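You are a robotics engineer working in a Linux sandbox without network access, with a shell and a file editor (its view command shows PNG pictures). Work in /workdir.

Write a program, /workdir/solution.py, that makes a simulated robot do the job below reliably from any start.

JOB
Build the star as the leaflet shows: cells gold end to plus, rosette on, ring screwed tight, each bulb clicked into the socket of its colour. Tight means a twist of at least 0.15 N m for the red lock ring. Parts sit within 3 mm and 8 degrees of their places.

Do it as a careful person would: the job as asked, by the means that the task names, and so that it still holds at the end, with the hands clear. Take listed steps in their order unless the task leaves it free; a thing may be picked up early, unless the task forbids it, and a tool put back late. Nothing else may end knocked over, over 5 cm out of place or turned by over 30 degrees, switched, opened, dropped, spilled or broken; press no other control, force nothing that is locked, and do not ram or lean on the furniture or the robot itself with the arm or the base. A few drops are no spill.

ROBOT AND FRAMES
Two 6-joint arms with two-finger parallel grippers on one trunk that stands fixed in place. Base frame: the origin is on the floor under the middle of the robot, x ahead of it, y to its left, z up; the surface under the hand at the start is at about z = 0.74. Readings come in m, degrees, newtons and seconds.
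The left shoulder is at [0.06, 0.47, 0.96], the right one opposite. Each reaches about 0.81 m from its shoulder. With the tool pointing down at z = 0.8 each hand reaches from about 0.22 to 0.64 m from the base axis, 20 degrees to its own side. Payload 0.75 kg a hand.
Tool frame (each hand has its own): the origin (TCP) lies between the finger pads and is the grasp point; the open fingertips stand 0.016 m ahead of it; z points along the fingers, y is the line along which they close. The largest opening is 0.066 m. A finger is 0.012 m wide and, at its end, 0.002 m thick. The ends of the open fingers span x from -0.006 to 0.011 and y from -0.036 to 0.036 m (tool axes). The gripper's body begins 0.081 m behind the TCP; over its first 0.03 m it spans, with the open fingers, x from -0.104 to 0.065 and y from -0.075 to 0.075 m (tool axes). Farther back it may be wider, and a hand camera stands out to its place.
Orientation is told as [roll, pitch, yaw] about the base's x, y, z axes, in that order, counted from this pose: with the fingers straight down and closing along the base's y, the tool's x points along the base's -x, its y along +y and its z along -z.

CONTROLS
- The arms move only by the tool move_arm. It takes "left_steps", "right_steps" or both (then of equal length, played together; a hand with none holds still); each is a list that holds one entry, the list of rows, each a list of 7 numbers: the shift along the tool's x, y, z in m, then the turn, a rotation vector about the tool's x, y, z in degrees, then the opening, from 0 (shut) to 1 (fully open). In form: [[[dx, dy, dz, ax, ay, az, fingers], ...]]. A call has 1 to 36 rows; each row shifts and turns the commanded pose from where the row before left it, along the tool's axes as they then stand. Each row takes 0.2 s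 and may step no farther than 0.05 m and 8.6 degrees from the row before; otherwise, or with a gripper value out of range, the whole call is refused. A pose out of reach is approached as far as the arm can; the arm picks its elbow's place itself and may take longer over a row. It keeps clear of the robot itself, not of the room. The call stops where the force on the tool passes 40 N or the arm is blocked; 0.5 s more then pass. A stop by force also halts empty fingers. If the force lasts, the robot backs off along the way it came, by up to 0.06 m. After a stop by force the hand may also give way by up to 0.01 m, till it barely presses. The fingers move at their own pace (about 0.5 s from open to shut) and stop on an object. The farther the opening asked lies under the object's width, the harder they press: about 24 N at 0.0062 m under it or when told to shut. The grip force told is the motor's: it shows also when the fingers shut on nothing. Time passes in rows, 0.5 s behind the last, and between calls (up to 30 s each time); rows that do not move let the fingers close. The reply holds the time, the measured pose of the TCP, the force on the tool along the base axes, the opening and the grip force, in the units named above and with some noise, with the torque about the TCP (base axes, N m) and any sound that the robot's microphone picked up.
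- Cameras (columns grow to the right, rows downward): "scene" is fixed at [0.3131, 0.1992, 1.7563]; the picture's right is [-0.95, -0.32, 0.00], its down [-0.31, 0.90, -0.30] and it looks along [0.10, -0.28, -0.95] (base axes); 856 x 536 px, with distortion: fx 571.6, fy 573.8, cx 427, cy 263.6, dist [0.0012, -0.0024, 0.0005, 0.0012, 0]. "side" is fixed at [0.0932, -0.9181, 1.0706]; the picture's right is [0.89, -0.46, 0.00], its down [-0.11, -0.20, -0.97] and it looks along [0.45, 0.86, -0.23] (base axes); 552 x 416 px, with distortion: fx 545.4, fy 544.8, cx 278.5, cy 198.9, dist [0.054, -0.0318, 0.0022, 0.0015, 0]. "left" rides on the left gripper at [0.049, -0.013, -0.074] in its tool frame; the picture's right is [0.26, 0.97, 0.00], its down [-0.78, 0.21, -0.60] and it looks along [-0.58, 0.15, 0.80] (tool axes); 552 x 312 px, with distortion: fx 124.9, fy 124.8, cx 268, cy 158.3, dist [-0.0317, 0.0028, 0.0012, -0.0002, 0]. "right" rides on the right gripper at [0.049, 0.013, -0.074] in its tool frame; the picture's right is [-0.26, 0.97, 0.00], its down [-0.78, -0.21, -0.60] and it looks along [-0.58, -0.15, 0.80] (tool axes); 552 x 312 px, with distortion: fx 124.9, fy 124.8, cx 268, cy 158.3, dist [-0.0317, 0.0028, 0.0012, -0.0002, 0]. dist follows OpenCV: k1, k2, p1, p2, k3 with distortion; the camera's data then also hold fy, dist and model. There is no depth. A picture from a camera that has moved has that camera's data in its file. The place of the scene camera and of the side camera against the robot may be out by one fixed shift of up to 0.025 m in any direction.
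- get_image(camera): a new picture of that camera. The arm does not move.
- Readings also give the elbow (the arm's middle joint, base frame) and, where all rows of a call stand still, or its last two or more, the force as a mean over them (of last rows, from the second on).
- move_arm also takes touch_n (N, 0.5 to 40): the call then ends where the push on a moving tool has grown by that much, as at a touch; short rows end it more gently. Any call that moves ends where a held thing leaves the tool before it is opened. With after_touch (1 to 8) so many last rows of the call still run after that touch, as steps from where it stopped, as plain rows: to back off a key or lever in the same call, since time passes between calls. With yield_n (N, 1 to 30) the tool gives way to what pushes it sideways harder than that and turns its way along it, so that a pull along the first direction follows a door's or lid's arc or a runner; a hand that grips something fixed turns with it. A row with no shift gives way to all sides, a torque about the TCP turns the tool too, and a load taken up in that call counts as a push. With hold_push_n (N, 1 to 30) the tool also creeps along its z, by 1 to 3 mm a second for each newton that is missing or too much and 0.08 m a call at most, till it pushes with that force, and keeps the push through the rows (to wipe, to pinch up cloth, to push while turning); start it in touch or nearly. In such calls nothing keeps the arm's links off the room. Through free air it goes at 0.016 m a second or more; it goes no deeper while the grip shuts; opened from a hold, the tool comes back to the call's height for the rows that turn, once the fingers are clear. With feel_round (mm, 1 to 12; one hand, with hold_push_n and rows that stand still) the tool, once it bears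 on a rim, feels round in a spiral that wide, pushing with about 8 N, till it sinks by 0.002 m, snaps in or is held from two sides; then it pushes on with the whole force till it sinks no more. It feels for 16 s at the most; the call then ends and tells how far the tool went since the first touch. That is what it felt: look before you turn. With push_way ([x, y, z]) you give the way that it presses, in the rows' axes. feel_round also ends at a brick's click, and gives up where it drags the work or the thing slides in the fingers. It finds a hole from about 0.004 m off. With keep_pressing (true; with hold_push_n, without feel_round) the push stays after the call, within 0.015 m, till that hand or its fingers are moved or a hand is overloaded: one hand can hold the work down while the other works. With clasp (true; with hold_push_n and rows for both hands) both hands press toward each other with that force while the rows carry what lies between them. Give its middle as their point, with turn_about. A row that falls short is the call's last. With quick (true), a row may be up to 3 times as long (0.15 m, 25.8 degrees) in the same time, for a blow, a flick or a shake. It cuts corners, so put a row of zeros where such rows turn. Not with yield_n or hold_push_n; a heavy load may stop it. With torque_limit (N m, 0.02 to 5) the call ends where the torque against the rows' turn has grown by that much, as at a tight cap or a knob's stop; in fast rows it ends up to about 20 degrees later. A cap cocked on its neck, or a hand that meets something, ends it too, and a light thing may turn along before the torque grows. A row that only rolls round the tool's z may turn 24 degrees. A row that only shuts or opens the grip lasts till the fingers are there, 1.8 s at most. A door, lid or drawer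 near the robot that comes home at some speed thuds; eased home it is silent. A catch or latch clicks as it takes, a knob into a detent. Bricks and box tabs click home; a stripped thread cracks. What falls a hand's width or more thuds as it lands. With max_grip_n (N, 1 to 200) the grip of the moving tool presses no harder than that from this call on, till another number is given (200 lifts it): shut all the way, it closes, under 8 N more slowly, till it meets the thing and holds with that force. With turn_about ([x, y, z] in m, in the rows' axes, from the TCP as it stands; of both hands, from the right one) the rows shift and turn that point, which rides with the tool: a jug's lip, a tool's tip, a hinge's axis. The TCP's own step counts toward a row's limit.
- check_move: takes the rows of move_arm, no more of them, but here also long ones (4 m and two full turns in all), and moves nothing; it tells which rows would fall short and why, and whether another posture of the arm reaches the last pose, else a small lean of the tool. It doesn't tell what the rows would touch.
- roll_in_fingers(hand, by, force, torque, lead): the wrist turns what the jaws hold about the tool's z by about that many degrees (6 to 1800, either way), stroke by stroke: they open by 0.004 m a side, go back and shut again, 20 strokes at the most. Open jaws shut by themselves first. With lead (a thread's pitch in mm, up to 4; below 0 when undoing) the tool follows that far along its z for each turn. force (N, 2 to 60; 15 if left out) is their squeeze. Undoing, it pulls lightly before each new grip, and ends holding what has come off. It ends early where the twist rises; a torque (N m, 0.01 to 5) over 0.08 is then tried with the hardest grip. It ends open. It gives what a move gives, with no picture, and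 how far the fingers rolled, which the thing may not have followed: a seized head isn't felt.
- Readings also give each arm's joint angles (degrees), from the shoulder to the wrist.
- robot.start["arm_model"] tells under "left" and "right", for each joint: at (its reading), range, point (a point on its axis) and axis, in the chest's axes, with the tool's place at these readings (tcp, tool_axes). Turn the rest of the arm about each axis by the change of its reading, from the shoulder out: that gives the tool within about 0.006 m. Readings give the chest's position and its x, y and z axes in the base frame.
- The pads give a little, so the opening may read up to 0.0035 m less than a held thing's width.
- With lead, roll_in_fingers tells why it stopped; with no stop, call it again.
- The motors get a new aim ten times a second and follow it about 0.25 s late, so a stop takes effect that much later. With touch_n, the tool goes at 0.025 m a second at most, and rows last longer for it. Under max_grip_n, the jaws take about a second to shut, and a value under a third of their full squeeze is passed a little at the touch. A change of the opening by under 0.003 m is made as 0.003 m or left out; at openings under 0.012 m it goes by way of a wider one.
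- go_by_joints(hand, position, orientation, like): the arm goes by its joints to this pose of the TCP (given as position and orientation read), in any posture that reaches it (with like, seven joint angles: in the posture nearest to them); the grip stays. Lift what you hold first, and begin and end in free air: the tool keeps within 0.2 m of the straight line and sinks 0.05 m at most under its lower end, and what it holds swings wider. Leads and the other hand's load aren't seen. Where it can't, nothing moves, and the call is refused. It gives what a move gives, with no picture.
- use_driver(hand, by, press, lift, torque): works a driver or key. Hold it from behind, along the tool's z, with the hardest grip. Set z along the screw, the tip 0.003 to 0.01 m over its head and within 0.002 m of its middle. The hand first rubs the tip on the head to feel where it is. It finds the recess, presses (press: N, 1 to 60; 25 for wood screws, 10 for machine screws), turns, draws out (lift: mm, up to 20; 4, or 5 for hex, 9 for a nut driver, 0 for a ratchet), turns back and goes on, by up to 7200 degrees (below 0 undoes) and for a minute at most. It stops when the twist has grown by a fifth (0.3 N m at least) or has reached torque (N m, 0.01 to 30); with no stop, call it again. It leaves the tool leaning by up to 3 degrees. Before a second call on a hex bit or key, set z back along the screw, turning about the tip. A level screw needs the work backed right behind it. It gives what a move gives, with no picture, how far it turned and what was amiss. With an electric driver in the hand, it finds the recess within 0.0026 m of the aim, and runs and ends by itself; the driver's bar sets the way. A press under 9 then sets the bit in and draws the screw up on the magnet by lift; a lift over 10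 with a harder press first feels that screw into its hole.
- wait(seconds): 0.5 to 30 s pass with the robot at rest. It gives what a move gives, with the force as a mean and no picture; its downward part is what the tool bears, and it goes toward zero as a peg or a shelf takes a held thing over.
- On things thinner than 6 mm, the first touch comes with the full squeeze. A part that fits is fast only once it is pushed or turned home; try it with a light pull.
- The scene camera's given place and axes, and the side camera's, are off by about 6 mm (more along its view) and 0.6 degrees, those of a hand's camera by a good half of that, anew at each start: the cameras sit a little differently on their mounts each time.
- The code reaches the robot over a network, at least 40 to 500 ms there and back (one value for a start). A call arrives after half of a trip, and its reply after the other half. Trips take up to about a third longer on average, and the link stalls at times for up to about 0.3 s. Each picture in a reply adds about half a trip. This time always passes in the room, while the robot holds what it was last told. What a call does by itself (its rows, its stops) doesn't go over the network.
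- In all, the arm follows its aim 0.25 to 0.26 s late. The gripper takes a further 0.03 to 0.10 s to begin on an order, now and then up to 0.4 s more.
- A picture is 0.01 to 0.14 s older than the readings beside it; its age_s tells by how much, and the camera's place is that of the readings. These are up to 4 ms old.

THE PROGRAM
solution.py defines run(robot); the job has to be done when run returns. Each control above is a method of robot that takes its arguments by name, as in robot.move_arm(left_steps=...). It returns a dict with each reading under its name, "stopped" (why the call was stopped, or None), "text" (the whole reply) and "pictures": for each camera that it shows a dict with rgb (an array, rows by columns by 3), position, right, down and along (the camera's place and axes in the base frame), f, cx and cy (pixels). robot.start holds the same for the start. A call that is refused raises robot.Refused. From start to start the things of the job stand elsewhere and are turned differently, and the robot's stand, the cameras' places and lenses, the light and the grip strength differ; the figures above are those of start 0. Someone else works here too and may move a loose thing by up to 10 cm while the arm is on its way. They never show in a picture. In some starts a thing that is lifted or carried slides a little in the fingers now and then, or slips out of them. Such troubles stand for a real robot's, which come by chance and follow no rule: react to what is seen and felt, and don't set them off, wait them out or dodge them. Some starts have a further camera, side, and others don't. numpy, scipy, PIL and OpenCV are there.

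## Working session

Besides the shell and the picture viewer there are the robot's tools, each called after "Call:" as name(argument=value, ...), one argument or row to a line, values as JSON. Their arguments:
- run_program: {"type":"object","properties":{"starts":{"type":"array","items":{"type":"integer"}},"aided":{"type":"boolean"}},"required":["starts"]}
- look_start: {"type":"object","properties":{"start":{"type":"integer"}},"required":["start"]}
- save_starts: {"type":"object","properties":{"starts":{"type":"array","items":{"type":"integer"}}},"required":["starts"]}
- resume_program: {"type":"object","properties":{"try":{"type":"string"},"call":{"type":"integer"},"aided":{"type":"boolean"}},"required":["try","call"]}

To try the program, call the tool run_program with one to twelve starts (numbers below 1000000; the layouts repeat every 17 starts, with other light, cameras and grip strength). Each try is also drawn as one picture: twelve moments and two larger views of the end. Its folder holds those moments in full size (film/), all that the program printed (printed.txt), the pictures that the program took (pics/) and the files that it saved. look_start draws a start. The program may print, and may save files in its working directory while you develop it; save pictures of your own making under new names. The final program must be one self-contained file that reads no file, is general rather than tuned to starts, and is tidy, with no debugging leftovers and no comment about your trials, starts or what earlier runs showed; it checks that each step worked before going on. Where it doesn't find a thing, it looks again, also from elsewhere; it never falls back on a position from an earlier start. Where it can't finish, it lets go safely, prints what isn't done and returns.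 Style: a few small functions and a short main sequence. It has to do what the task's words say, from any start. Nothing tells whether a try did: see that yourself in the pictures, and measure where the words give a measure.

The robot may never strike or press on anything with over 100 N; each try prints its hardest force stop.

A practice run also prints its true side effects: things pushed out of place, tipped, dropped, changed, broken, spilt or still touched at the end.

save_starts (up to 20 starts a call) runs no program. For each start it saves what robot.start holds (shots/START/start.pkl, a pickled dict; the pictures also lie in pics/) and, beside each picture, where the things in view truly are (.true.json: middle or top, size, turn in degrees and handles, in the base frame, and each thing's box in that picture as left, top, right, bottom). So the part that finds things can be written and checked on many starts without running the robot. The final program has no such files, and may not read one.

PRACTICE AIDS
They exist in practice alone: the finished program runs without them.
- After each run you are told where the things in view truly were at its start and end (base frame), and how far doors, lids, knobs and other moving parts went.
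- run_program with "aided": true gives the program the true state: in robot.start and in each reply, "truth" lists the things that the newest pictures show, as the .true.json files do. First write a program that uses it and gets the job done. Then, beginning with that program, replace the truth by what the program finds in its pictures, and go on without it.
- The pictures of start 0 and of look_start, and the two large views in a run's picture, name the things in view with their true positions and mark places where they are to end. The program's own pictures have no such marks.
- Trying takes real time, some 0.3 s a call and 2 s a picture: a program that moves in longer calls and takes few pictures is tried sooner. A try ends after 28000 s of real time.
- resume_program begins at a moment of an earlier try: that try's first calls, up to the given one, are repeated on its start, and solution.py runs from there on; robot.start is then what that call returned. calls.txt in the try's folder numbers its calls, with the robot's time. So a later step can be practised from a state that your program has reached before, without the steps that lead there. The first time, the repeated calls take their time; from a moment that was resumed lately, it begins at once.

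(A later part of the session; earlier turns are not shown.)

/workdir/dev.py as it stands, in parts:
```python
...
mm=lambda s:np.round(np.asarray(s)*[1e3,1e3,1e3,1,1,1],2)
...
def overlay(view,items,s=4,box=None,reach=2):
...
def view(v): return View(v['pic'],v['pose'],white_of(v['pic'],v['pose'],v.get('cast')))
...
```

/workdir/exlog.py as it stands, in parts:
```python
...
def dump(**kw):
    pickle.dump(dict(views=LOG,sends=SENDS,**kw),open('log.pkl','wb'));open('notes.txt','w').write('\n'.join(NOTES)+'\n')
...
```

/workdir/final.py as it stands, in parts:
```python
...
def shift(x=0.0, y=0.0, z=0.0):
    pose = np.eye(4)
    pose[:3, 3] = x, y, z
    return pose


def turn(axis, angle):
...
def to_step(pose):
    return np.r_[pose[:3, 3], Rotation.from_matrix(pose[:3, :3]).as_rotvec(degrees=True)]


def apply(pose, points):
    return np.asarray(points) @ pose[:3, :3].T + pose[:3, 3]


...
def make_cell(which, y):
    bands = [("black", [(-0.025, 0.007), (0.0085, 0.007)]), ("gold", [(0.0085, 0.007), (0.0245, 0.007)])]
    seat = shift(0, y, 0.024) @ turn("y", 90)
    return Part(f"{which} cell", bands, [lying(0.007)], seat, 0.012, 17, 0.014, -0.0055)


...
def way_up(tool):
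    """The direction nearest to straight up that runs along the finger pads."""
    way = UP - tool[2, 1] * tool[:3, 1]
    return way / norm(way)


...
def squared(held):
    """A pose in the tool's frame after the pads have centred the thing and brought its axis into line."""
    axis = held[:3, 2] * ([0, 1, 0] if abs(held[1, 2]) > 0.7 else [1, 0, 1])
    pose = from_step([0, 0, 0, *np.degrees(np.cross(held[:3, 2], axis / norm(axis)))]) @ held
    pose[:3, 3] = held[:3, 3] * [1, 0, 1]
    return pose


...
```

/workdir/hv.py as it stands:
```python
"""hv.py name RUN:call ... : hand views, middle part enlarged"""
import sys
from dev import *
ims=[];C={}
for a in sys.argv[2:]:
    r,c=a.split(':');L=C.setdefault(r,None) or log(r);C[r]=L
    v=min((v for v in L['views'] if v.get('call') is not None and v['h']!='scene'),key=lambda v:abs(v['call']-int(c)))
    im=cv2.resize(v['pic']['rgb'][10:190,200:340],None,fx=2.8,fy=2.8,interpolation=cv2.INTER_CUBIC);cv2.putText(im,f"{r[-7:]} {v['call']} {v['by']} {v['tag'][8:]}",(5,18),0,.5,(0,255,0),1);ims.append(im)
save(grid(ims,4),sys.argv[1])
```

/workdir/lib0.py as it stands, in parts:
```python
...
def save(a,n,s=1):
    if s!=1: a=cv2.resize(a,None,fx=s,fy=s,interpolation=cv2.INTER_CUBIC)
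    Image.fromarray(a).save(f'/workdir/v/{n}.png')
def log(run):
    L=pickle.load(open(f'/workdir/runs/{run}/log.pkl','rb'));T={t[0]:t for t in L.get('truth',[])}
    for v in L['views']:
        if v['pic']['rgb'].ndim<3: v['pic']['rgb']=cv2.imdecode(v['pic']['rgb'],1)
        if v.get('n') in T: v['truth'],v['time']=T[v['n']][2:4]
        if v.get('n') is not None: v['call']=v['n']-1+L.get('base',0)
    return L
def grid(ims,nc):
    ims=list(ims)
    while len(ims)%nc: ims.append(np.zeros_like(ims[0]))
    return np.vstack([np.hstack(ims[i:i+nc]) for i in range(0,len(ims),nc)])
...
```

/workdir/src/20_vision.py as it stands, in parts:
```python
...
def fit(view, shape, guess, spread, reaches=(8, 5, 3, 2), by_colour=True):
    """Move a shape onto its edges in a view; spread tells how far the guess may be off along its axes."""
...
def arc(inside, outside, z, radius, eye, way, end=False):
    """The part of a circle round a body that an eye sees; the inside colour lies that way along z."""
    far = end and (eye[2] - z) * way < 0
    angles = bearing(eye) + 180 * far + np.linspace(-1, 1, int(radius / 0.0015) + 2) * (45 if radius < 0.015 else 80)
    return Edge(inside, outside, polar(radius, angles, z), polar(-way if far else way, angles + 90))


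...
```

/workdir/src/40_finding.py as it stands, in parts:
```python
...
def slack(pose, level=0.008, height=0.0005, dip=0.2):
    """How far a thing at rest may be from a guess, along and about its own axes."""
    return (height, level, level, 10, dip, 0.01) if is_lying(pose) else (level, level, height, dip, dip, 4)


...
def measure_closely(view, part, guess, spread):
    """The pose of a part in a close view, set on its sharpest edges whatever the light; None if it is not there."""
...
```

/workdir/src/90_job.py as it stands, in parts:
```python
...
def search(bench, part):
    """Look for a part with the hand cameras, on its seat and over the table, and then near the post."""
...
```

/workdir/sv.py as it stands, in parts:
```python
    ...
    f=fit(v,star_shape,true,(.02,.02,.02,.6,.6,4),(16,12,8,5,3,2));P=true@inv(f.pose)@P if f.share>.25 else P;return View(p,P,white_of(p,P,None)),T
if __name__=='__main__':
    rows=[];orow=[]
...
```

Call:
run_program(
  starts=[100,110,111,112,113,114,115,116,225],
  aided=true,
)

```text
start 100: the program ran to its end; ended at 953 s after 478 calls; force stops 0; side effects: none; picture: runs/049_start100/film.png
truly, at the start (base frame, m): star frame middle [0.655, 0.074, 0.771], turned -91.0 degrees; gold rosette middle [0.739, 0.381, 0.746], turned 141.0 degrees; green bulb middle [0.372, -0.071, 0.751], turned -97.0 degrees; white bulb middle [0.411, -0.363, 0.751], turned -74.0 degrees; red bulb middle [0.589, -0.412, 0.751], turned -179.0 degrees; orange bulb middle [0.452, -0.061, 0.751], turned -88.0 degrees; blue bulb middle [0.402, -0.144, 0.751], turned -129.0 degrees; yellow bulb middle [0.456, -0.302, 0.751], turned -32.0 degrees; penlight cell middle [0.469, 0.103, 0.747], turned -102.0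 degrees; penlight cell middle [0.457, 0.258, 0.753], turned 40.0 degrees; red lock ring middle [0.492, 0.423, 0.746], turned 108.0 degrees; cell rest middle [0.441, 0.214, 0.744], turned -125.0 degrees; bulb holder middle [0.56, -0.25, 0.749], turned -90.0 degrees
truly, at the end (base frame, m): star frame middle [0.42, -0.014, 0.771], turned -133.0 degrees; gold rosette middle [0.41, -0.004, 0.783], turned 18.0 degrees; green bulb middle [0.388, 0.105, 0.787], turned -116.0 degrees; white bulb middle [0.409, -0.005, 0.822], turned -41.0 degrees; red bulb middle [0.491, -0.081, 0.787], turned -53.0 degrees; orange bulb middle [0.362, -0.106, 0.787], turned 33.0 degrees; blue bulb middle [0.298, 0.009, 0.787], turned -20.0 degrees; yellow bulb middle [0.508, 0.049, 0.787], turned -67.0 degrees; penlight cell middle [0.439, -0.032, 0.766], turned -133.0 degrees; penlight cell middle [0.38, 0.023, 0.765], turned -133.0 degrees; red lock ring middle [0.409, -0.005, 0.796], turned 180.0 degrees
While trying to fit the second cell: the hand has no room to put the second cell.
The star is built.

start 110: the program ran to its end; ended at 961 s after 505 calls; force stops 0; side effects: none; picture: runs/049_start110/film.png
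truly, at the start (base frame, m): star frame middle [0.636, 0.11, 0.771], turned 11.0 degrees; gold rosette middle [0.698, 0.439, 0.746], turned 155.0 degrees; green bulb middle [0.334, -0.327, 0.751], turned -110.0 degrees; white bulb middle [0.654, -0.162, 0.751], turned -114.0 degrees; red bulb middle [0.387, -0.22, 0.751], turned 50.0 degrees; orange bulb middle [0.406, -0.082, 0.751], turned -66.0 degrees; blue bulb middle [0.396, -0.151, 0.751], turned -160.0 degrees; yellow bulb middle [0.633, -0.364, 0.751], turned -84.0 degrees; penlight cell middle [0.411, 0.011, 0.747], turned -110.0 degrees; penlight cell middle [0.329, 0.129, 0.747], turned -94.0 degrees; red lock ring middle [0.285, 0.403, 0.746], turned 28.0 degrees; bulb holder middle [0.51, -0.2, 0.749], turned -90.0 degrees; cell rest middle [0.47, 0.34, 0.744], turned -90.0 degrees
truly, at the end (base frame, m): star frame middle [0.403, 0.039, 0.771], turned 13.0 degrees; gold rosette middle [0.405, 0.026, 0.783], turned 12.0 degrees; green bulb middle [0.362, -0.077, 0.787], turned 171.0 degrees; white bulb middle [0.406, 0.026, 0.822], turned -48.0 degrees; red bulb middle [0.381, 0.135, 0.787], turned -120.0 degrees; orange bulb middle [0.502, 0.083, 0.787], turned -65.0 degrees; blue bulb middle [0.49, -0.048, 0.787], turned -67.0 degrees; yellow bulb middle [0.294, 0.036, 0.787], turned -17.0 degrees; penlight cell middle [0.415, -0.013, 0.765], turned 13.0 degrees; penlight cell middle [0.397, 0.065, 0.766], turned 12.0 degrees; red lock ring middle [0.406, 0.026, 0.796], turned -17.0 degrees; cell rest middle [0.47, 0.34, 0.744], turned -90.0 degrees
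While trying to fit the orange bulb: the hand has no room to put the orange bulb.
While trying to fit the green bulb: the green bulb is not fast on its seat.
The star is built.

start 111: the program ran to its end; ended at 1167 s after 555 calls; force stops 0; side effects: none; picture: runs/049_start111/film.png
truly, at the start (base frame, m): star frame middle [0.617, 0.117, 0.771], turned 90.0 degrees; gold rosette middle [0.664, 0.376, 0.746], turned 51.0 degrees; green bulb middle [0.608, -0.358, 0.751], turned 117.0 degrees; white bulb middle [0.355, 0.0, 0.751], turned 19.0 degrees; red bulb middle [0.353, -0.247, 0.751], turned -16.0 degrees; orange bulb middle [0.631, -0.1, 0.751], turned 19.0 degrees; blue bulb middle [0.429, -0.085, 0.751], turned -171.0 degrees; yellow bulb middle [0.293, -0.079, 0.751], turned 163.0 degrees; penlight cell middle [0.363, 0.19, 0.747], turned -39.0 degrees; penlight cell middle [0.415, 0.268, 0.747], turned -76.0 degrees; red lock ring middle [0.625, 0.54, 0.746], turned -59.0 degrees; cell rest middle [0.47, 0.34, 0.744], turned -90.0 degrees; bulb holder middle [0.51, -0.2, 0.749], turned -90.0 degrees
truly, at the end (base frame, m): star frame middle [0.394, 0.03, 0.771], turned 90.0 degrees; gold rosette middle [0.408, 0.03, 0.783], turned 98.0 degrees; green bulb middle [0.499, -0.036, 0.787], turned -54.0 degrees; white bulb middle [0.408, 0.03, 0.822], turned 73.0 degrees; red bulb middle [0.296, 0.031, 0.787], turned -36.0 degrees; orange bulb middle [0.374, 0.137, 0.787], turned -103.0 degrees; blue bulb middle [0.499, 0.096, 0.787], turned 128.0 degrees; yellow bulb middle [0.373, -0.076, 0.787], turned 12.0 degrees; penlight cell middle [0.448, 0.03, 0.765], turned 89.0 degrees; penlight cell middle [0.368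, 0.03, 0.765], turned 89.0 degrees; red lock ring middle [0.408, 0.03, 0.796], turned 6.0 degrees; cell rest middle [0.47, 0.34, 0.744], turned -90.0 degrees
While trying to slide the star into reach: the second cell is not where it was.
While trying to fit the first cell: the first cell is not where it was.
While trying to fit the blue bulb: the hand has no room to put the blue bulb.
While trying to fit the blue bulb: the blue bulb is not where it was.
While trying to fit the blue bulb: the hand has no room to put the blue bulb.
The star is built.

start 112: the program ran to its end; ended at 943 s after 492 calls; force stops 2, the hardest at 40 N; side effects: none; picture: runs/049_start112/film.png
truly, at the start (base frame, m): star frame middle [0.587, -0.104, 0.771], turned 86.0 degrees; gold rosette middle [0.655, 0.167, 0.746], turned 112.0 degrees; green bulb middle [0.596, -0.563, 0.751], turned 175.0 degrees; white bulb middle [0.417, -0.583, 0.751], turned 166.0 degrees; red bulb middle [0.745, -0.375, 0.751], turned -25.0 degrees; orange bulb middle [0.282, -0.368, 0.751], turned 159.0 degrees; blue bulb middle [0.405, -0.316, 0.751], turned -31.0 degrees; yellow bulb middle [0.38, -0.205, 0.751], turned -25.0 degrees; penlight cell middle [0.375, -0.123, 0.747], turned 34.0 degrees; penlight cell middle [0.614, 0.29, 0.747], turned -56.0 degrees; red lock ring middle [0.499, 0.36, 0.746], turned -167.0 degrees; bulb holder middle [0.51, -0.4, 0.749], turned -90.0 degrees; cell rest middle [0.47, 0.14, 0.744], turned -90.0 degrees
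truly, at the end (base frame, m): star frame middle [0.387, 0.007, 0.771], turned 84.0 degrees; gold rosette middle [0.401, 0.005, 0.783], turned 166.0 degrees; green bulb middle [0.484, -0.07, 0.787], turned -81.0 degrees; white bulb middle [0.401, 0.006, 0.822], turned -70.0 degrees; red bulb middle [0.29, 0.018, 0.787], turned -9.0 degrees; orange bulb middle [0.378, 0.115, 0.787], turned -138.0 degrees; blue bulb middle [0.498, 0.061, 0.787], turned -65.0 degrees; yellow bulb middle [0.355, -0.097, 0.787], turned 136.0 degrees; penlight cell middle [0.361, 0.01, 0.765], turned 83.0 degrees; penlight cell middle [0.441, 0.001, 0.766], turned 85.0 degrees; red lock ring middle [0.401, 0.006, 0.796], turned -5.0 degrees; bulb holder middle [0.51, -0.4, 0.749], turned -90.0 degrees
While trying to fit the red bulb: the fingers found no hold on the red bulb.
While trying to fit the red bulb: the right hand was stopped (right hand): the force on the tool passed its limit at 40 N (the readings are from after the stop); the commanded pose is now the measured one.
The star is built.

start 113: the program ran to its end; ended at 955 s after 512 calls; force stops 0; side effects: none; picture: runs/049_start113/film.png
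truly, at the start (base frame, m): star frame middle [0.577, 0.005, 0.771], turned -89.0 degrees; gold rosette middle [0.681, 0.298, 0.746], turned 36.0 degrees; green bulb middle [0.647, -0.479, 0.751], turned -46.0 degrees; white bulb middle [0.314, -0.362, 0.751], turned 12.0 degrees; red bulb middle [0.604, -0.179, 0.751], turned 33.0 degrees; orange bulb middle [0.536, -0.215, 0.777], turned -91.0 degrees; blue bulb middle [0.391, -0.19, 0.751], turned -63.0 degrees; yellow bulb middle [0.304, -0.122, 0.751], turned -34.0 degrees; penlight cell middle [0.39, -0.044, 0.747], turned 122.0 degrees; penlight cell middle [0.464, 0.315, 0.747], turned 81.0 degrees; red lock ring middle [0.46, 0.406, 0.746], turned 42.0 degrees; bulb holder middle [0.504, -0.284, 0.749], turned -91.0 degrees; cell rest middle [0.473, 0.239, 0.744], turned -65.0 degrees
truly, at the end (base frame, m): star frame middle [0.422, 0.011, 0.771], turned -84.0 degrees; gold rosette middle [0.408, 0.009, 0.783], turned -53.0 degrees; green bulb middle [0.312, 0.066, 0.787], turned -80.0 degrees; white bulb middle [0.408, 0.009, 0.822], turned -31.0 degrees; red bulb middle [0.52, 0.02, 0.787], turned -69.0 degrees; orange bulb middle [0.453, -0.093, 0.787], turned -92.0 degrees; blue bulb middle [0.324, -0.065, 0.787], turned -50.0 degrees; yellow bulb middle [0.432, 0.119, 0.787], turned 71.0 degrees; penlight cell middle [0.368, 0.006, 0.765], turned -85.0 degrees; penlight cell middle [0.448, 0.013, 0.765], turned -85.0 degrees; red lock ring middle [0.408, 0.009, 0.796], turned -168.0 degrees
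While trying to fit the second cell: the second cell did not go into its seat.
The star is built.

start 114: the program ran to its end; ended at 917 s after 447 calls; force stops 0; side effects: none; picture: runs/049_start114/film.png
truly, at the start (base frame, m): star frame middle [0.598, -0.082, 0.771], turned -89.0 degrees; gold rosette middle [0.647, 0.168, 0.746], turned 175.0 degrees; green bulb middle [0.322, -0.064, 0.751], turned -179.0 degrees; white bulb middle [0.689, -0.307, 0.751], turned 66.0 degrees; red bulb middle [0.513, -0.277, 0.751], turned 78.0 degrees; orange bulb middle [0.385, -0.171, 0.751], turned 135.0 degrees; blue bulb middle [0.313, -0.216, 0.751], turned -146.0 degrees; yellow bulb middle [0.387, -0.299, 0.751], turned -19.0 degrees; penlight cell middle [0.391, -0.034, 0.747], turned -13.0 degrees; penlight cell middle [0.497, 0.212, 0.747], turned 4.0 degrees; red lock ring middle [0.348, 0.261, 0.746], turned 91.0 degrees; cell rest middle [0.47, 0.14, 0.744], turned -90.0 degrees; bulb holder middle [0.51, -0.4, 0.749], turned -90.0 degrees
truly, at the end (base frame, m): star frame middle [0.413, -0.007, 0.771], turned -130.0 degrees; gold rosette middle [0.403, 0.001, 0.783], turned -141.0 degrees; green bulb middle [0.375, 0.11, 0.787], turned -142.0 degrees; white bulb middle [0.402, 0.002, 0.822], turned -132.0 degrees; red bulb middle [0.488, -0.07, 0.787], turned -58.0 degrees; orange bulb middle [0.361, -0.102, 0.787], turned -160.0 degrees; blue bulb middle [0.29, 0.009, 0.787], turned -51.0 degrees; yellow bulb middle [0.497, 0.061, 0.787], turned -56.0 degrees; penlight cell middle [0.371, 0.027, 0.765], turned -130.0 degrees; penlight cell middle [0.433, -0.024, 0.765], turned -130.0 degrees; red lock ring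 middle [0.402, 0.002, 0.796], turned -118.0 degrees; bulb holder middle [0.51, -0.4, 0.749], turned -90.0 degrees
The star is built.

start 115: the program ran to its end; ended at 931 s after 478 calls; force stops 0; side effects: none; picture: runs/049_start115/film.png
truly, at the start (base frame, m): star frame middle [0.599, -0.017, 0.771], turned -97.0 degrees; gold rosette middle [0.665, 0.246, 0.746], turned -159.0 degrees; green bulb middle [0.299, -0.164, 0.751], turned 85.0 degrees; white bulb middle [0.71, -0.239, 0.751], turned -108.0 degrees; red bulb middle [0.36, -0.115, 0.751], turned -174.0 degrees; orange bulb middle [0.633, -0.298, 0.751], turned -44.0 degrees; blue bulb middle [0.62, -0.38, 0.751], turned 136.0 degrees; yellow bulb middle [0.327, -0.278, 0.751], turned 34.0 degrees; penlight cell middle [0.38, 0.008, 0.747], turned -59.0 degrees; penlight cell middle [0.53, 0.411, 0.747], turned 75.0 degrees; red lock ring middle [0.43, 0.329, 0.746], turned 104.0 degrees; cell rest middle [0.47, 0.24, 0.744], turned -90.0 degrees; bulb holder middle [0.51, -0.3, 0.749], turned -90.0 degrees
truly, at the end (base frame, m): star frame middle [0.424, 0.019, 0.771], turned -68.0 degrees; gold rosette middle [0.411, 0.013, 0.783], turned 153.0 degrees; green bulb middle [0.302, 0.04, 0.787], turned -53.0 degrees; white bulb middle [0.411, 0.013, 0.822], turned -42.0 degrees; red bulb middle [0.515, 0.056, 0.787], turned -75.0 degrees; orange bulb middle [0.484, -0.072, 0.787], turned -57.0 degrees; blue bulb middle [0.353, -0.082, 0.787], turned -24.0 degrees; yellow bulb middle [0.403, 0.125, 0.787], turned -111.0 degrees; penlight cell middle [0.374, -0.002, 0.766], turned -67.0 degrees; penlight cell middle [0.448, 0.028, 0.766], turned -68.0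 degrees; red lock ring middle [0.411, 0.013, 0.796], turned 95.0 degrees
While trying to slide the star into reach: the star frame is not where it was.
The star is built.

start 116: the program ran to its end; ended at 977 s after 469 calls; force stops 0; side effects: none; picture: runs/049_start116/film.png
truly, at the start (base frame, m): star frame middle [0.612, 0.025, 0.771], turned -93.0 degrees; gold rosette middle [0.652, 0.343, 0.746], turned -121.0 degrees; green bulb middle [0.708, -0.253, 0.751], turned -23.0 degrees; white bulb middle [0.613, -0.218, 0.751], turned -96.0 degrees; red bulb middle [0.389, -0.256, 0.751], turned -85.0 degrees; orange bulb middle [0.371, -0.321, 0.751], turned 95.0 degrees; blue bulb middle [0.351, -0.127, 0.751], turned -1.0 degrees; yellow bulb middle [0.373, -0.416, 0.751], turned 70.0 degrees; penlight cell middle [0.407, 0.088, 0.747], turned 144.0 degrees; penlight cell middle [0.529, 0.325, 0.747], turned 87.0 degrees; red lock ring middle [0.331, 0.251, 0.746], turned -152.0 degrees; cell rest middle [0.47, 0.24, 0.744], turned -90.0 degrees; bulb holder middle [0.51, -0.3, 0.749], turned -90.0 degrees
truly, at the end (base frame, m): star frame middle [0.418, 0.016, 0.771], turned -70.0 degrees; gold rosette middle [0.405, 0.011, 0.783], turned 156.0 degrees; green bulb middle [0.297, 0.042, 0.787], turned -39.0 degrees; white bulb middle [0.405, 0.011, 0.822], turned -124.0 degrees; red bulb middle [0.51, 0.05, 0.787], turned -78.0 degrees; orange bulb middle [0.474, -0.077, 0.787], turned -51.0 degrees; blue bulb middle [0.343, -0.082, 0.787], turned 12.0 degrees; yellow bulb middle [0.401, 0.123, 0.787], turned -116.0 degrees; penlight cell middle [0.368, -0.003, 0.765], turned -69.0 degrees; penlight cell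 middle [0.443, 0.025, 0.765], turned -71.0 degrees; red lock ring middle [0.405, 0.011, 0.796], turned 98.0 degrees
The star is built.

start 225: the program ran to its end; ended at 747 s after 391 calls; force stops 0; side effects: none; picture: runs/049_start225/film.png
truly, at the start (base frame, m): star frame middle [0.503, 0.002, 0.771], turned -1.0 degrees; gold rosette middle [0.698, 0.325, 0.746], turned 88.0 degrees; green bulb middle [0.637, -0.492, 0.751], turned -171.0 degrees; white bulb middle [0.538, -0.497, 0.751], turned -21.0 degrees; red bulb middle [0.399, -0.316, 0.751], turned -60.0 degrees; orange bulb middle [0.35, -0.215, 0.751], turned -81.0 degrees; blue bulb middle [0.61, -0.21, 0.751], turned -118.0 degrees; yellow bulb middle [0.302, -0.217, 0.751], turned 154.0 degrees; penlight cell middle [0.299, 0.107, 0.747], turned -111.0 degrees; penlight cell middle [0.508, 0.388, 0.747], turned 143.0 degrees; red lock ring middle [0.474, 0.465, 0.746], turned -127.0 degrees; bulb holder middle [0.51, -0.3, 0.749], turned -90.0 degrees; cell rest middle [0.472, 0.281, 0.744], turned -68.0 degrees
truly, at the end (base frame, m): star frame middle [0.407, 0.012, 0.771], turned 1.0 degrees; gold rosette middle [0.408, -0.002, 0.783], turned -14.0 degrees; green bulb middle [0.343, -0.093, 0.787], turned -37.0 degrees; white bulb middle [0.407, -0.002, 0.822], turned -73.0 degrees; red bulb middle [0.406, 0.11, 0.787], turned -127.0 degrees; orange bulb middle [0.513, 0.035, 0.787], turned -77.0 degrees; blue bulb middle [0.475, -0.091, 0.787], turned -67.0 degrees; yellow bulb middle [0.3, 0.031, 0.787], turned -99.0 degrees; penlight cell middle [0.407, 0.038, 0.765], turned 1.0 degrees; penlight cell middle [0.408, -0.042, 0.765], turned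 1.0 degrees; red lock ring middle [0.407, -0.002, 0.796], turned 31.0 degrees
The star is built.
```

```bash
cd /workdir; cat nv.py; for s in 100 110 111; do echo == $s; grep -B7 "TROUBLE the hand has no room" runs/049_start$s/notes.txt | cut -c1-170; done
```

```text
"""nv.py RUN a b [regex]: compact notes"""
import sys,re
a,b=(int(x) for x in sys.argv[2:4]) if len(sys.argv)>3 else (0,10**6)
for l in open(f'/workdir/runs/{sys.argv[1]}/notes.txt'):
    m=re.match(r'\[(\d+)\]',l)
    if not m or not a<=int(m[1])<=b or 'kept' in l: continue
    if len(sys.argv)>4 and not re.search(sys.argv[4],l): continue
    l=re.sub(r' +',' ',l).replace('[ ','[').replace(' ]',']')
    l=re.sub(r"'the \w+ tool went since the first touch: ",'',l);l=re.sub(r"stopped in row \d+ \(\w+ hand\): ",'',l).replace('it sank and bears again, or is held from two sides','sank').replace('; the commanded pose is now the measured one','')
    print(l.rstrip()[:170])
== 100
[169] ===== fit the second cell
[169] plan second cell 3.5
[169] grip second cell left (0, 15, 0) 0.014 2.6
[172]     close second cell 0.46 0.81 [ 1.6  0.8  0.1 -1.   0.2  0. ]
[175]   down [ 1.3 -0.2  0.4] [-34.  36. 100.  22.  41. -89.] [3.3, -2.1, 4.6]
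[178]     close second cell 0.41 0.85 [-6.2  0.9 -1.5  0.2 11.6  0.1]
[178]   carry inf [379.6  25.9 762.6]
[178] TROUBLE the hand has no room to put the second cell
== 110
[338] ===== fit the orange bulb
[338] plan orange bulb 5.1
[338] grip orange bulb right (0, -45, 0) 0.023 2.8
[341]     close orange bulb 0.73 0.95 [-0.5  0.4 -0.8  1.7 -3.8 -0. ]
[344]   down [-0.5 -0.7 -1.2] [ 44.  39. 111.  69.  48.  42.] [-5.2, -6.5, 5.1]
[347]     close orange bulb 0.62 0.94 [ 1.3  0.7  0.5 -1.2  4.  -0. ]
[347]   carry inf [504.1  85.9 788.9]
[347] TROUBLE the hand has no room to put the orange bulb
== 111
[332] ===== fit the blue bulb
[332] plan blue bulb 5.6
[332] grip blue bulb right (0, -45, 0) 0.023 2.8
[335]     close blue bulb 0.85 0.97 [-1.2 -3.3  0.3  2.9 -2.6 -0. ]
[338]   down [-1.1  0.1 -0.6] [ -4.  32. 129. 121.  32.  23.] [-7.3, -0.2, 7.0]
[341]     close blue bulb 0.73 0.94 [ 1.6 -0.2  0.3 -1.1  1.6  0. ]
[341]   carry inf [500.4  94.5 789.8]
[341] TROUBLE the hand has no room to put the blue bulb
--
[363] plan blue bulb 9.3
[363] detour 4.3
[363] grip blue bulb right (0, 0, -10) 0.023 1.6
[366]     close blue bulb 0.94 0.95 [ -0.8  -2.7   0.1   6.1 -11.8  -0. ]
[369]   down [ 0.8 -0.1  0.3] [ 13.  41.  87.  11.  56. 151.] [2.4, 0.2, 4.6]
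[372]     close blue bulb 0.8 0.89 [-0.7 -0.1  1.1  2.3  0.8 -0. ]
[372]   carry inf [250.  120.  751.5]
[372] TROUBLE the hand has no room to put the blue bulb
```

```bash
cd /workdir && grep -B22 -A3 "TROUBLE the right hand was" runs/049_start112/notes.txt | cut -c1-190; echo; grep -B16 -A8 "TROUBLE the green bulb is not" runs/049_start110/notes.txt | cut -c1-170
```

```text
[390]   pressed [0.5 0.3 0.6] [ 0.7 -0.4 -0.6] False [5.4, 2.5, 15.9] []
[394]     close green bulb 0.62 0.77 [-0.6  0.5 -0.9  0.2  0.8  0.2]
[394]   seat [ 1.7 -0.3 -1.4  0.1  0.7  0. ] True True
[394] kept k16
[394] k 16 t 757.4
[396] ===== fit the red bulb
[396] plan red bulb inf
[396] detour 5.5
[396] grip red bulb right (180, -30, 10) 0.023 4.4
[399]     close red bulb 0.81 0.92 [ 0.1  2.9  3.3 -1.3  0.6 -0. ]
[402]   down [ 6.4 -0.4 18.2] [  3.  68.  35.  22.  50. 117.] [-38.1, -0.4, 10.1]
[404]   shut to 0.0353
[407]   down [ 1.2 -0.2  7.1] [  3.  69.  36.  22.  50. 117.] [-28.3, -1.0, 6.6]
[409]   shut to 0.0
[409] TROUBLE the fingers found no hold on the red bulb
[414] kept k17
[414] k 17 t 803.1
[415] ===== fit the red bulb
[415] plan red bulb inf
[415] detour 5.8
[415] grip red bulb right (0, 30, -10) 0.023 4.4
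[418]     close red bulb 0.66 0.86 [ -0.4   3.8   3.5  -6.3 -12.2  -0. ]
[420] TROUBLE the right hand was stopped (right hand): the force on the tool passed its limit at 40 N (the readings are from after the stop); the commanded pose is now the measured one
[425] kept k18
[425] k 18 t 827.5
[426] ===== fit the red bulb

[469]   seat [-1.  -1.6 -0.1 -2.  -0.3 -0. ] True True
[469] kept k19
[469] k 19 t 901.6
[471] ===== fit the green bulb
[471] plan green bulb 2.8
[471] grip green bulb right (0, -40, 0) 0.023 1.6
[474]     close green bulb 0.88 0.94 [ 1.3  1.2 -3.3 -1.4  2.1 -0. ]
[477]   down [-1.  -0.6 -0.2] [ 10.  38. 108.  28.  68.  24.] [-8.6, -1.5, 4.7]
[480]     close green bulb 0.56 0.94 [-0.9  0.2  0.3  0.7 -2.7  0. ]
[480]   carry 1.2 [363.6 -76.8 787.7]
[482]     close green bulb 0.16 0.94 [ 0.3  0.  -0.2 -0.2 -1.6 -0. ]
[482]   hover [-0.9  0.4  2.  -0.2 -0.1 -0.2]
[485]   in [-0.  -0.4  6.9]
[487]   pressed [ 0.2 -0.4  1.2] [ 0.1 -0.4 -0.3] True [1.8, 5.0, 18.4] ['heard: snap']
[491]     close green bulb 0.37 0.77 [ 0.8 -1.8 -0.9  2.   2.2  0. ]
[491]   seat False False False
[491] TROUBLE the green bulb is not fast on its seat
[496] kept k20
[496] k 20 t 944.0
[497] ===== fit the green bulb
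[500]     close green bulb 0.56 0.98 [ 0.1  0.7 -1.8 -1.6  1.8  0. ]
[500]   seat [ 0.1  0.7 -1.8 -1.6  1.8  0. ] True True
```

```bash
cd /workdir && grep -B34 -A22 "TROUBLE the second cell did not" runs/049_start113/notes.txt | grep -v kept | sed 's/  */ /g' | cut -c1-150; python3 nv.py 049_start112 425 445 "grip|down|carry"
```

```text
[144] in [ 2.4 -0.7 9.9]
[145] rubbed [1.6 0.6 4.9]
[147] pressed [1.8 0.3 4. ] [ 0.2 2. -3.6] True [-6.3, 4.4, 13.9] ['heard: snap']
[151] close first cell 0.5 0.94 [ 3.3 0.1 -0.9 -1.3 -0.8 -0. ]
[151] seat [ 3.3 0.1 -0.9 -1.3 -0.8 -0. ] True True
[151] k 7 t 336.3
[153] ===== fit the second cell
[153] plan second cell 3.0
[153] grip second cell left (0, 0, 0) 0.014 2.2
[156] close second cell 0.41 0.89 [ 2.4 1. 2.5 -1.5 0. 0. ]
[159] down [-0.4 0.5 -0.9] [-14. 42. 87. -0. 52. 149.] [-13.0, 3.7, 3.7]
[162] close second cell 0.5 0.83 [-1.3 -0.4 0.4 2.8 0.1 -0. ]
[162] carry 1.2 [369.7 4.8 762.3]
[164] close second cell 0.43 0.94 [ 4.9 1.6 4.1 -2. -3.3 0. ]
[164] hover [-0.4 0.5 -0.2 -0.1 -0.1 -0.1]
[167] in [-0.6 0.2 3.9]
[169] pressed [0.5 0.1 2.2] [ 0.3 1.2 -3.1] False [-3.9, 8.3, 14.9] []
[171] pressed [ 0.5 0.8 -2.7] [-0.9 2.8 -9.9] False [2.6, -3.9, 18.9] []
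[173] pressed [-0.7 3. -9.4] [ -0.7 2.8 -10.1] False [10.7, -18.5, 31.1] []
[176] carry 1.2 [370. 5. 762.8]
[178] close second cell 0.37 0.76 [-4.8 0.5 1.6 -0.3 -1.8 0. ]
[178] hover [-1.1 -7.5 0.6 5. -0.5 0. ]
[181] in [-1. 1.9 3.5]
[183] pressed [-0.9 1.6 -2.7] [ 0.1 3.6 -7.7] False [7.3, -12.6, 19.2] []
[185] pressed [ 0.4 3.2 -7.3] [ 0.4 2.7 -8.1] False [5.7, -9.0, 25.4] []
[187] pressed [ 0.5 3. -7.5] [ 0.3 2.7 -8.2] False [3.0, -5.8, 30.5] []
[190] carry 1.2 [362.8 3. 763.1]
[192] close second cell 0.26 0.78 [-4.8 0.7 1.5 1.1 -3.6 -0. ]
[192] hover [-0.1 0.3 0.1 0. -0.1 -0.1]
[195] in [0.1 0.1 5.6]
[197] pressed [ 0.3 -0. -0.9] [-0. 3. -7.8] False [8.6, -11.2, 17.4] []
[199] pressed [ 0.2 2.7 -7.4] [ 0. 2.4 -8.2] False [8.2, -15.9, 26.8] []
[201] pressed [ 0.1 3.2 -7.2] [-0.1 2.1 -8.2] False [-5.9, 11.0, 25.0] []
[204] TROUBLE the second cell did not go into its seat
[205] carry 0.0 [528.6 357. 744.5]
[207] close second cell 0.2 0.81 [-5.6 0.5 1.1 0.2 -3. 0. ]
[216] k 8 t 437.3
[217] ===== fit the second cell
[217] plan second cell 3.8
[217] grip second cell left (180, 0, 0) 0.014 2.0
[220] close second cell 0.81 0.91 [ 2.5 0.1 1.5 -2.6 0.1 0. ]
[223] down [-1.1 0.2 0.4] [-12. 43. 84. -0. 53. -33.] [-17.0, 2.7, 7.4]
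[226] close second cell 0.48 0.89 [-3.7 0.1 1.4 1. -1.2 0. ]
[226] carry 3.1 [362.6 2.6 762.9]
[228] close second cell 0.5 0.93 [ 2.8 -0.1 0.4 -1.7 -0. -0. ]
[228] hover [ 0.3 -0.2 -0.4 -0. 0.3 0.3]
[231] in [ 0.4 -0.3 6.5]
[233] pressed [ 0.5 -0.4 4.7] [-0.5 0.4 -1.5] True [6.8, -12.7, 14.1] ['heard: snap']
[237] close second cell 0.63 0.93 [ 0.7 -0.8 -2.3 -1.7 7. 0. ]
[237] seat [ 0.7 -0.8 -2.3 -1.7 7. 0. ] True True
[237] k 9 t 466.0
[239] ===== fit the rosette
[239] plan rosette 1.5
[239] grip rosette left (0, 25, 0) 0.0446 1.2
[426] grip red bulb right (162, -40, 0) 0.023 4.8
[432] down [0.5 0.7 -0.5] [1. 66. 48. 36. 37. 123.] [-11.9, 1.0, 5.7]
[435] carry 0.7 [410. -200. 751.5]
[444] grip red bulb right (0, -40, 0) 0.023 2.0
```

```bash
cd /workdir && cat le.py; cat exlog.py | head -50; python3 hv.py a 049_start113:156 049_start113:162 049_start113:164 049_start113:178
```

```text
"""le.py RUN...: error of the line-up: true offset of the part from its seat at the hover, less the believed one (mm, base xy and tool xy)"""
import sys,re
from dev import *
R={}
for run in sys.argv[1:]:
    L=log(run);notes=open(f'runs/{run}/notes.txt').read().split('\n')
    for i,l in enumerate(notes):
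        m=re.match(r'\[(\d+)\]\s+over \[([^\]]*)\] in \[([^\]]*)\]',l)
        if not m or 'hover' not in notes[i-1] or 'False' in notes[i-1]: continue
        n=int(m[1]);e=np.array(m[3].split(),float)/1e3
        s=[s for s in L['sends'] if s['n']==n-1][0];goalp=apply(forward(s['h'],s['q1']+s['offsets']),PINCH)-e
        v=[v for v in L['views'] if v.get('by')=='line_up' and v['h']!='scene' and v['call']<n][-1]
        name=re.match(r'\[\d+\]\s+close (.*?) \d',notes[i-2])[1];T=v['truth'];S=star_true(T)
        p={'first cell':make_cell('first',.04),'second cell':make_cell('second',-.04),'rosette':make_rosette(),'ring':make_ring()}.get(name) or make_bulb(name.split()[0])
        seat=(S@p.seat)[:3,3];c=[t for t in T if (name.split()[-1] if 'cell' in name else name) in t['name']]
        if not c: continue
        t=max(c,key=lambda t:t['centre'][2]);true=np.array(t['centre'])-seat;bel=apply(v['tool'],PINCH)-goalp
        d=(true-bel)*1e3;hx=v['tool'][:3,0]*[1,1,0];hx/=norm(hx);hy=np.cross(hx,UP)
        k='cell' if 'cell' in name else name if 'bulb' not in name or 'white' in name else 'bulb'
        R.setdefault(k,[]).append([d@hx,d@hy,d[2]]);
        if k not in('cell','bulb'): print(run[-7:],n,name,v['h'],'tilt',round(angle_between(v['tool'][:3,2],-UP)),'xy',d[:2].round(1),'tool',np.round([d@hx,d@hy,d[2]],1),'parttilt',t.get('tilt'),re.sub(' +',' ',notes[i-1].split('hover')[1]))
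for k,a in R.items(): print(k,len(a),'mean',np.mean(a,0),'sd',np.std(a,0))

import pickle,time
LOG=[]
np.set_printoptions(linewidth=200,suppress=True,precision=2)
_look=Arm.look
def look(self):
    v=_look(self)
    LOG.append(dict(h=self.side,pic=v.picture,pose=v.pose,tool=self.pose,read_q=self.read_q,n=self.robot._n,opening=self.reading('opening'),tag=TAG[0],cast=self.cast,by=__import__('sys')._getframe(1).f_code.co_name))
    return v
Arm.look=look
TAG=['']
NOTES=[]
ROBOT=[None]
def note(*a):
    s=f'[{getattr(ROBOT[0],"_n",0)-1+BASE[0]}] '+' '.join(str(x) for x in a);NOTES.append(s)
    if LOUD[0]: print(s)
LOUD=[True];BASE=[0]
def dump(**kw):
    pickle.dump(dict(views=LOG,sends=SENDS,**kw),open('log.pkl','wb'));open('notes.txt','w').write('\n'.join(NOTES)+'\n')
def true(r,name): return [t for t in r['truth'] if t['name']==name]
def mm(step): return np.round(np.asarray(step)*[1e3,1e3,1e3,1,1,1],1)
SENDS=[]
_send=Arm.send
def send(self,aims,**o):
    r=dict(h=self.side,q0=self.read_q,aim0=self.aim,aims=np.array(aims),o=o,by=[f.name for f in __import__('traceback').extract_stack()[-4:-1]],n=self.robot._n-1+BASE[0],t0=self.reply['time'],opening=self.opening)
    d=_send(self,aims,**o);r.update(q1=self.read_q,t1=self.reply['time'],force=self.reading('force'),torque=self.reading('ft_torque'),stopped=self.reply.get('stopped'),offsets=self.offsets);SENDS.append(r);return d
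Arm.send=send
_hop=Arm.hop
def hop(self,goal):
    r=dict(h=self.side,q0=self.read_q,aim0=self.aim,o={},by=[f.name for f in __import__('traceback').extract_stack()[-4:-1]],n=self.robot._n-1+BASE[0],t0=self.reply['time'],opening=self.opening)
    try: _hop(self,goal)
    finally: r.update(aims=np.array([self.aim]),q1=self.read_q,t1=self.reply['time'],force=self.reading('force'),torque=self.reading('ft_torque'),stopped=self.reply.get('stopped'),offsets=self.offsets);SENDS.append(r)
Arm.hop=hop
_scene=Bench.scene
def scene(self):
    v=_scene(self);LOG.append(dict(h='scene',pic=v.picture,pose=v.pose,n=self.robot._n,tag=TAG[0],by=__import__('sys')._getframe(1).f_code.co_name));return v
Bench.scene=scene
```

View /workdir/v/a.png

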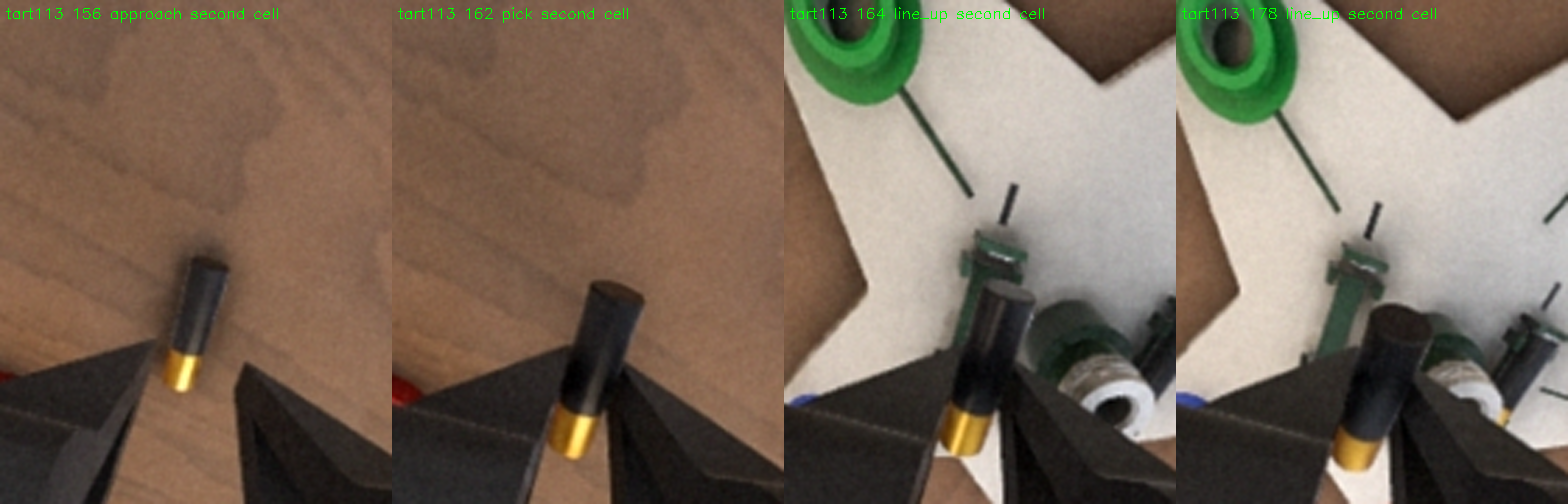

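```bash
cd /workdir && cat > ih.py <<'EOF'
"""collect in-hand views with truth -> inhand.pkl"""
import glob,re
from dev import *
out=[]
for d in sorted(glob.glob('runs/0[34][0-9]_start*/log.pkl')):
    run=d.split('/')[1]
    if int(run[:3]) not in (37,42,49): continue
    L=log(run);notes=open(f'runs/{run}/notes.txt').read();seq=None
    for v in L['views']:
        if v['h']=='scene' or not v.get('truth'): continue
        m=re.search(r'\[%d\]\s+close (.*?) ([\d.]+) ([\d.]+) \[([^\]]*)\]'%v['call'],notes)
        if not m: continue
        name=m[1];ts=[t for t in v['truth'] if (name.split()[-1] if 'cell' in name else name) in t['name']]
        if not ts: continue
        t=min(ts,key=lambda t:norm(t['centre']-v['tool'][:3,3]))
        e=dict(run=run,call=v['call'],by=v['by'],name=name,t=t,v=v,inc=np.array(m[4].split(),float),shares=(float(m[2]),float(m[3])))
        v.pop('truth')
        if v['by']=='approach': seq=[e]
        elif seq and v['by']=='pick' and len(seq)==1: seq.append(e)
        elif seq and v['by'] in('line_up','lay_down') and len(seq)==2: seq.append(e);out.append(seq);seq=None
for s in out:
    for e in s: e['v']['pic']['rgb']=cv2.imencode('.png',e['v']['pic']['rgb'])[1]
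pickle.dump(out,open('inhand.pkl','wb'));print(len(out))
for s in out:
    if 'cell' in s[0]['name']:
        h=[apply(inv(e['v']['tool']),e['t']['centre'])*1e3 for e in s[1:]]
        if max(norm(e['inc'][:3]) for e in s[1:])>3.5: print(s[0]['run'][-7:],s[1]['call'],s[2]['by'],'true',h[0].round(1),(h[1]-h[0]).round(1),'inc',s[1]['inc'][[0,1,2,4]],s[2]['inc'][[0,1,2,4]],s[1]['shares'],s[2]['shares'])
print(sum('cell' in s[0]['name'] for s in out))
EOF
python3 ih.py
```

```text
289
start10 122 line_up true [10.8 -1.6  8.7] [-9.8 -7.   4. ] inc [-1.9 -0.1  1.  -0.5] [ 3.6 -0.1 -0.2  0.9] (0.57, 0.96) (0.3, 0.91)
start11 88 lay_down true [-3.7  5.6  9.8] [ 3.3  3.  -0.7] inc [ 0.2 -0.6  0.2 -1.6] [ 6.  -0.1 -4.4  3.8] (0.33, 0.81) (0.39, 0.85)
start14 146 line_up true [ 2.  -1.6 10.3] [0.3 2.5 0.1] inc [-2.3 -0.1  0.4 -0.1] [ 3.9  0.7  2.9 -3. ] (0.52, 0.98) (0.48, 0.93)
start15 78 lay_down true [ 0.8  0.  11.2] [-3.  -0.4  1.8] inc [ 1.2 -0.6 -3.5 -0.1] [-1.2  0.7  0.5 -1.1] (0.41, 0.87) (0.39, 0.83)
start17 104 line_up true [-0.3 -0.9  8.9] [1.1 3.2 0.1] inc [-4.6  2.9  1.8 -2.8] [-0.6  0.   0.4 -0.4] (0.44, 0.93) (0.57, 0.91)
start20 131 line_up true [ 4.9 -5.1 13.1] [-3.6  4.9 -1.1] inc [-3.5 -0.2  1.  -0.7] [-0.2 -0.   0.2 -0.4] (0.5, 0.98) (0.52, 0.94)
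tart100 178 lay_down true [ 4.  -0.3  6.8] [ 0.4 -0.2  0.2] inc [-6.2  0.9 -1.5 11.6] [-1.4 -0.1 -1.5  2. ] (0.41, 0.85) (0.44, 0.93)
tart110 138 line_up true [ 0.3  0.1 11.8] [ 3.7 -1.5 -0.1] inc [0.3 1.2 1.2 0.3] [ 4.1  0.5  3.2 -1.3] (0.54, 0.93) (0.48, 0.93)
tart111 181 line_up true [ 6.8 -0.   8.4] [0.4 0.1 0.2] inc [-3.8 -0.2  1.4  0.1] [-0.6 -0.   0.6 -0.8] (0.3, 0.81) (0.54, 0.89)
tart113 162 line_up true [12.6  5.5 10.1] [-12.2   0.6  -1.5] inc [-1.3 -0.4  0.4  0.1] [ 4.9  1.6  4.1 -3.3] (0.5, 0.83) (0.43, 0.94)
tart113 226 line_up true [-3.9 -6.7  9.9] [10.3 -1.   2.6] inc [-3.7  0.1  1.4 -1.2] [ 2.8 -0.1  0.4 -0. ] (0.48, 0.89) (0.5, 0.93)
tart116 61 lay_down true [ 3.6 -0.4  9.1] [ 0.1 -0.9  0.1] inc [-3.6 -0.3  0.3 -0.6] [ 0.5  0.5 -0.2  0.4] (0.54, 0.85) (0.5, 0.89)
66
```

```bash
cd /workdir && cat > ih2.py <<'EOF'
from dev import *
import dev
S=[s for s in pickle.load(open('inhand.pkl','rb')) if 'cell' in s[0]['name']]
for s in S:
    for e in s: e['v']['pic']['rgb']=cv2.imdecode(e['v']['pic']['rgb'],1);e['V']=view(e['v'])
def first(s):
    t=s[0]['t'];best=None
    for flip in(0,180):
        g=shift(*t['centre'])@turn('z',t['yaw']+flip)@turn('y',90);c=make_cell('a',0);f=fit(s[0]['V'],c.shape,g,slack(g,height=.002,dip=1),(12,8,5,3,2))
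        if best is None or f.share>best.share: best=f
    return best.pose
def run(c,sp=(.003,.003,.003,4,4,.01),name='',show=0):
    D=[];SH=[]
    for s in S:
        if 'p0' not in s[0]: s[0]['p0']=first(s)
        p=measure_closely(s[0]['V'],c,s[0]['p0'],slack(s[0]['p0'],height=.002,dip=1));p=s[0]['p0'] if p is None else p
        tool=shift(z=-.035)@s[1]['v']['tool'];tool[:3,3]=(shift(*-.035*way_up(s[1]['v']['tool']))@s[1]['v']['tool'])[:3,3]
        H=[squared(inv(tool)@p)]
        for e in s[1:]:
            q=measure_closely(e['V'],c,e['v']['tool']@H[-1],sp);H.append(H[-1] if q is None else inv(e['v']['tool'])@q);SH.append(q is None)
        D.append(np.r_[mm(to_step(inv(H[0])@H[1]))[[0,1,2,4]],mm(to_step(inv(H[1])@H[2]))[[0,1,2,4]],H[2][1,3]*1e3]);s[0]['H']=H
    D=np.array(D);print(name,'none',sum(SH),'mean',D.mean(0),'sd',D.std(0),'n>1.5',(np.abs(D[:,[2,6]])>1.5).sum(0),'max',np.abs(D[:,[2,6]]).max(0));return D
def near(c,both=True):
    old=c.edges
    def edges(eye):
        E=old(eye)
        for (z,r),col,way in ((c.profile[0],'black',1),(c.profile[-1],'gold',-1)):
            if (eye[2]-z)*way<-.004: E.append(arc('any','any',z,r,eye,way))
        return E
    c.shape=edges;return c
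if __name__=='__main__':
    run(make_cell('a',0),name='base');run(near(make_cell('a',0)),name='near');run(make_cell('a',0),(.001,.003,.003,4,4,.01),name='tightx')
EOF
time python3 ih2.py
```

```text
base none 1 mean [ 0.7   0.02  0.52 -0.41  0.62  0.04  0.26 -0.35  0.38] sd [1.98 0.61 1.42 2.32 2.02 0.41 1.33 1.61 0.52] n>1.5 [21  8] max [3.89 5.12]
near none 5 mean [ 0.74  0.02  0.47 -0.41  0.19  0.04  0.17 -0.47  0.34] sd [1.82 0.58 1.37 2.46 1.2  0.33 0.63 1.57 0.48] n>1.5 [19  2] max [3.98 3.2 ]
tightx none 12 mean [ 0.31  0.03  0.46 -0.33  0.14  0.01  0.04 -0.21  0.29] sd [0.92 0.54 1.03 2.19 0.69 0.27 0.4  1.1  0.46] n>1.5 [13  0] max [3.15 1.13]
real	1m8.040s
user	1m7.841s
sys	0m0.368s
```

```bash
cd /workdir && cat > t.py <<'EOF'
from ih2 import *
c=near(make_cell('a',0))
for sx in(.002,.0015): run(c,(sx,.003,.003,4,4,.01),name=f'near {sx}')
D=run(c,name='near');ims=[]
for k in np.argsort(-norm(D[:,4:7],axis=1))[:4]:
    s=S[k];print(s[0]['run'],s[1]['call'],D[k])
    for e,H in zip(s[1:],s[0]['H'][1:]): ims.append(overlay(e['V'],[(c.shape,e['v']['tool']@H)],4,(90,90)))
save(grid(ims,4),'a')
EOF
python3 t.py
```

```text
near 0.002 none 7 mean [ 0.55  0.04  0.43 -0.48  0.31  0.01  0.16 -0.26  0.34] sd [1.59 0.58 1.22 2.59 1.15 0.28 0.63 1.34 0.47] n>1.5 [17  2] max [4.24 3.24]
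near 0.0015 none 6 mean [ 0.57  0.05  0.5  -0.42  0.28  0.04  0.17 -0.32  0.31] sd [1.33 0.58 1.08 2.31 0.97 0.27 0.62 1.34 0.48] n>1.5 [16  2] max [3.11 3.06]
near none 5 mean [ 0.74  0.02  0.47 -0.41  0.19  0.04  0.17 -0.47  0.34] sd [1.82 0.58 1.37 2.46 1.2  0.33 0.63 1.57 0.48] n>1.5 [19  2] max [3.98 3.2 ]
042_start17 84 [-0.84  0.42 -0.36 -1.45  4.34 -1.23  0.58 -0.5   0.34]
049_start111 181 [ 0.    0.    0.   -0.   -2.43 -0.24  3.2  -1.64  0.23]
037_start10 122 [-1.86 -0.12  0.07 -0.2   3.71 -0.42 -0.22 -0.59 -0.55]
037_start11 88 [ 1.79 -0.6  -0.61 -1.19  2.59  0.28 -1.36  1.49  0.36]
```

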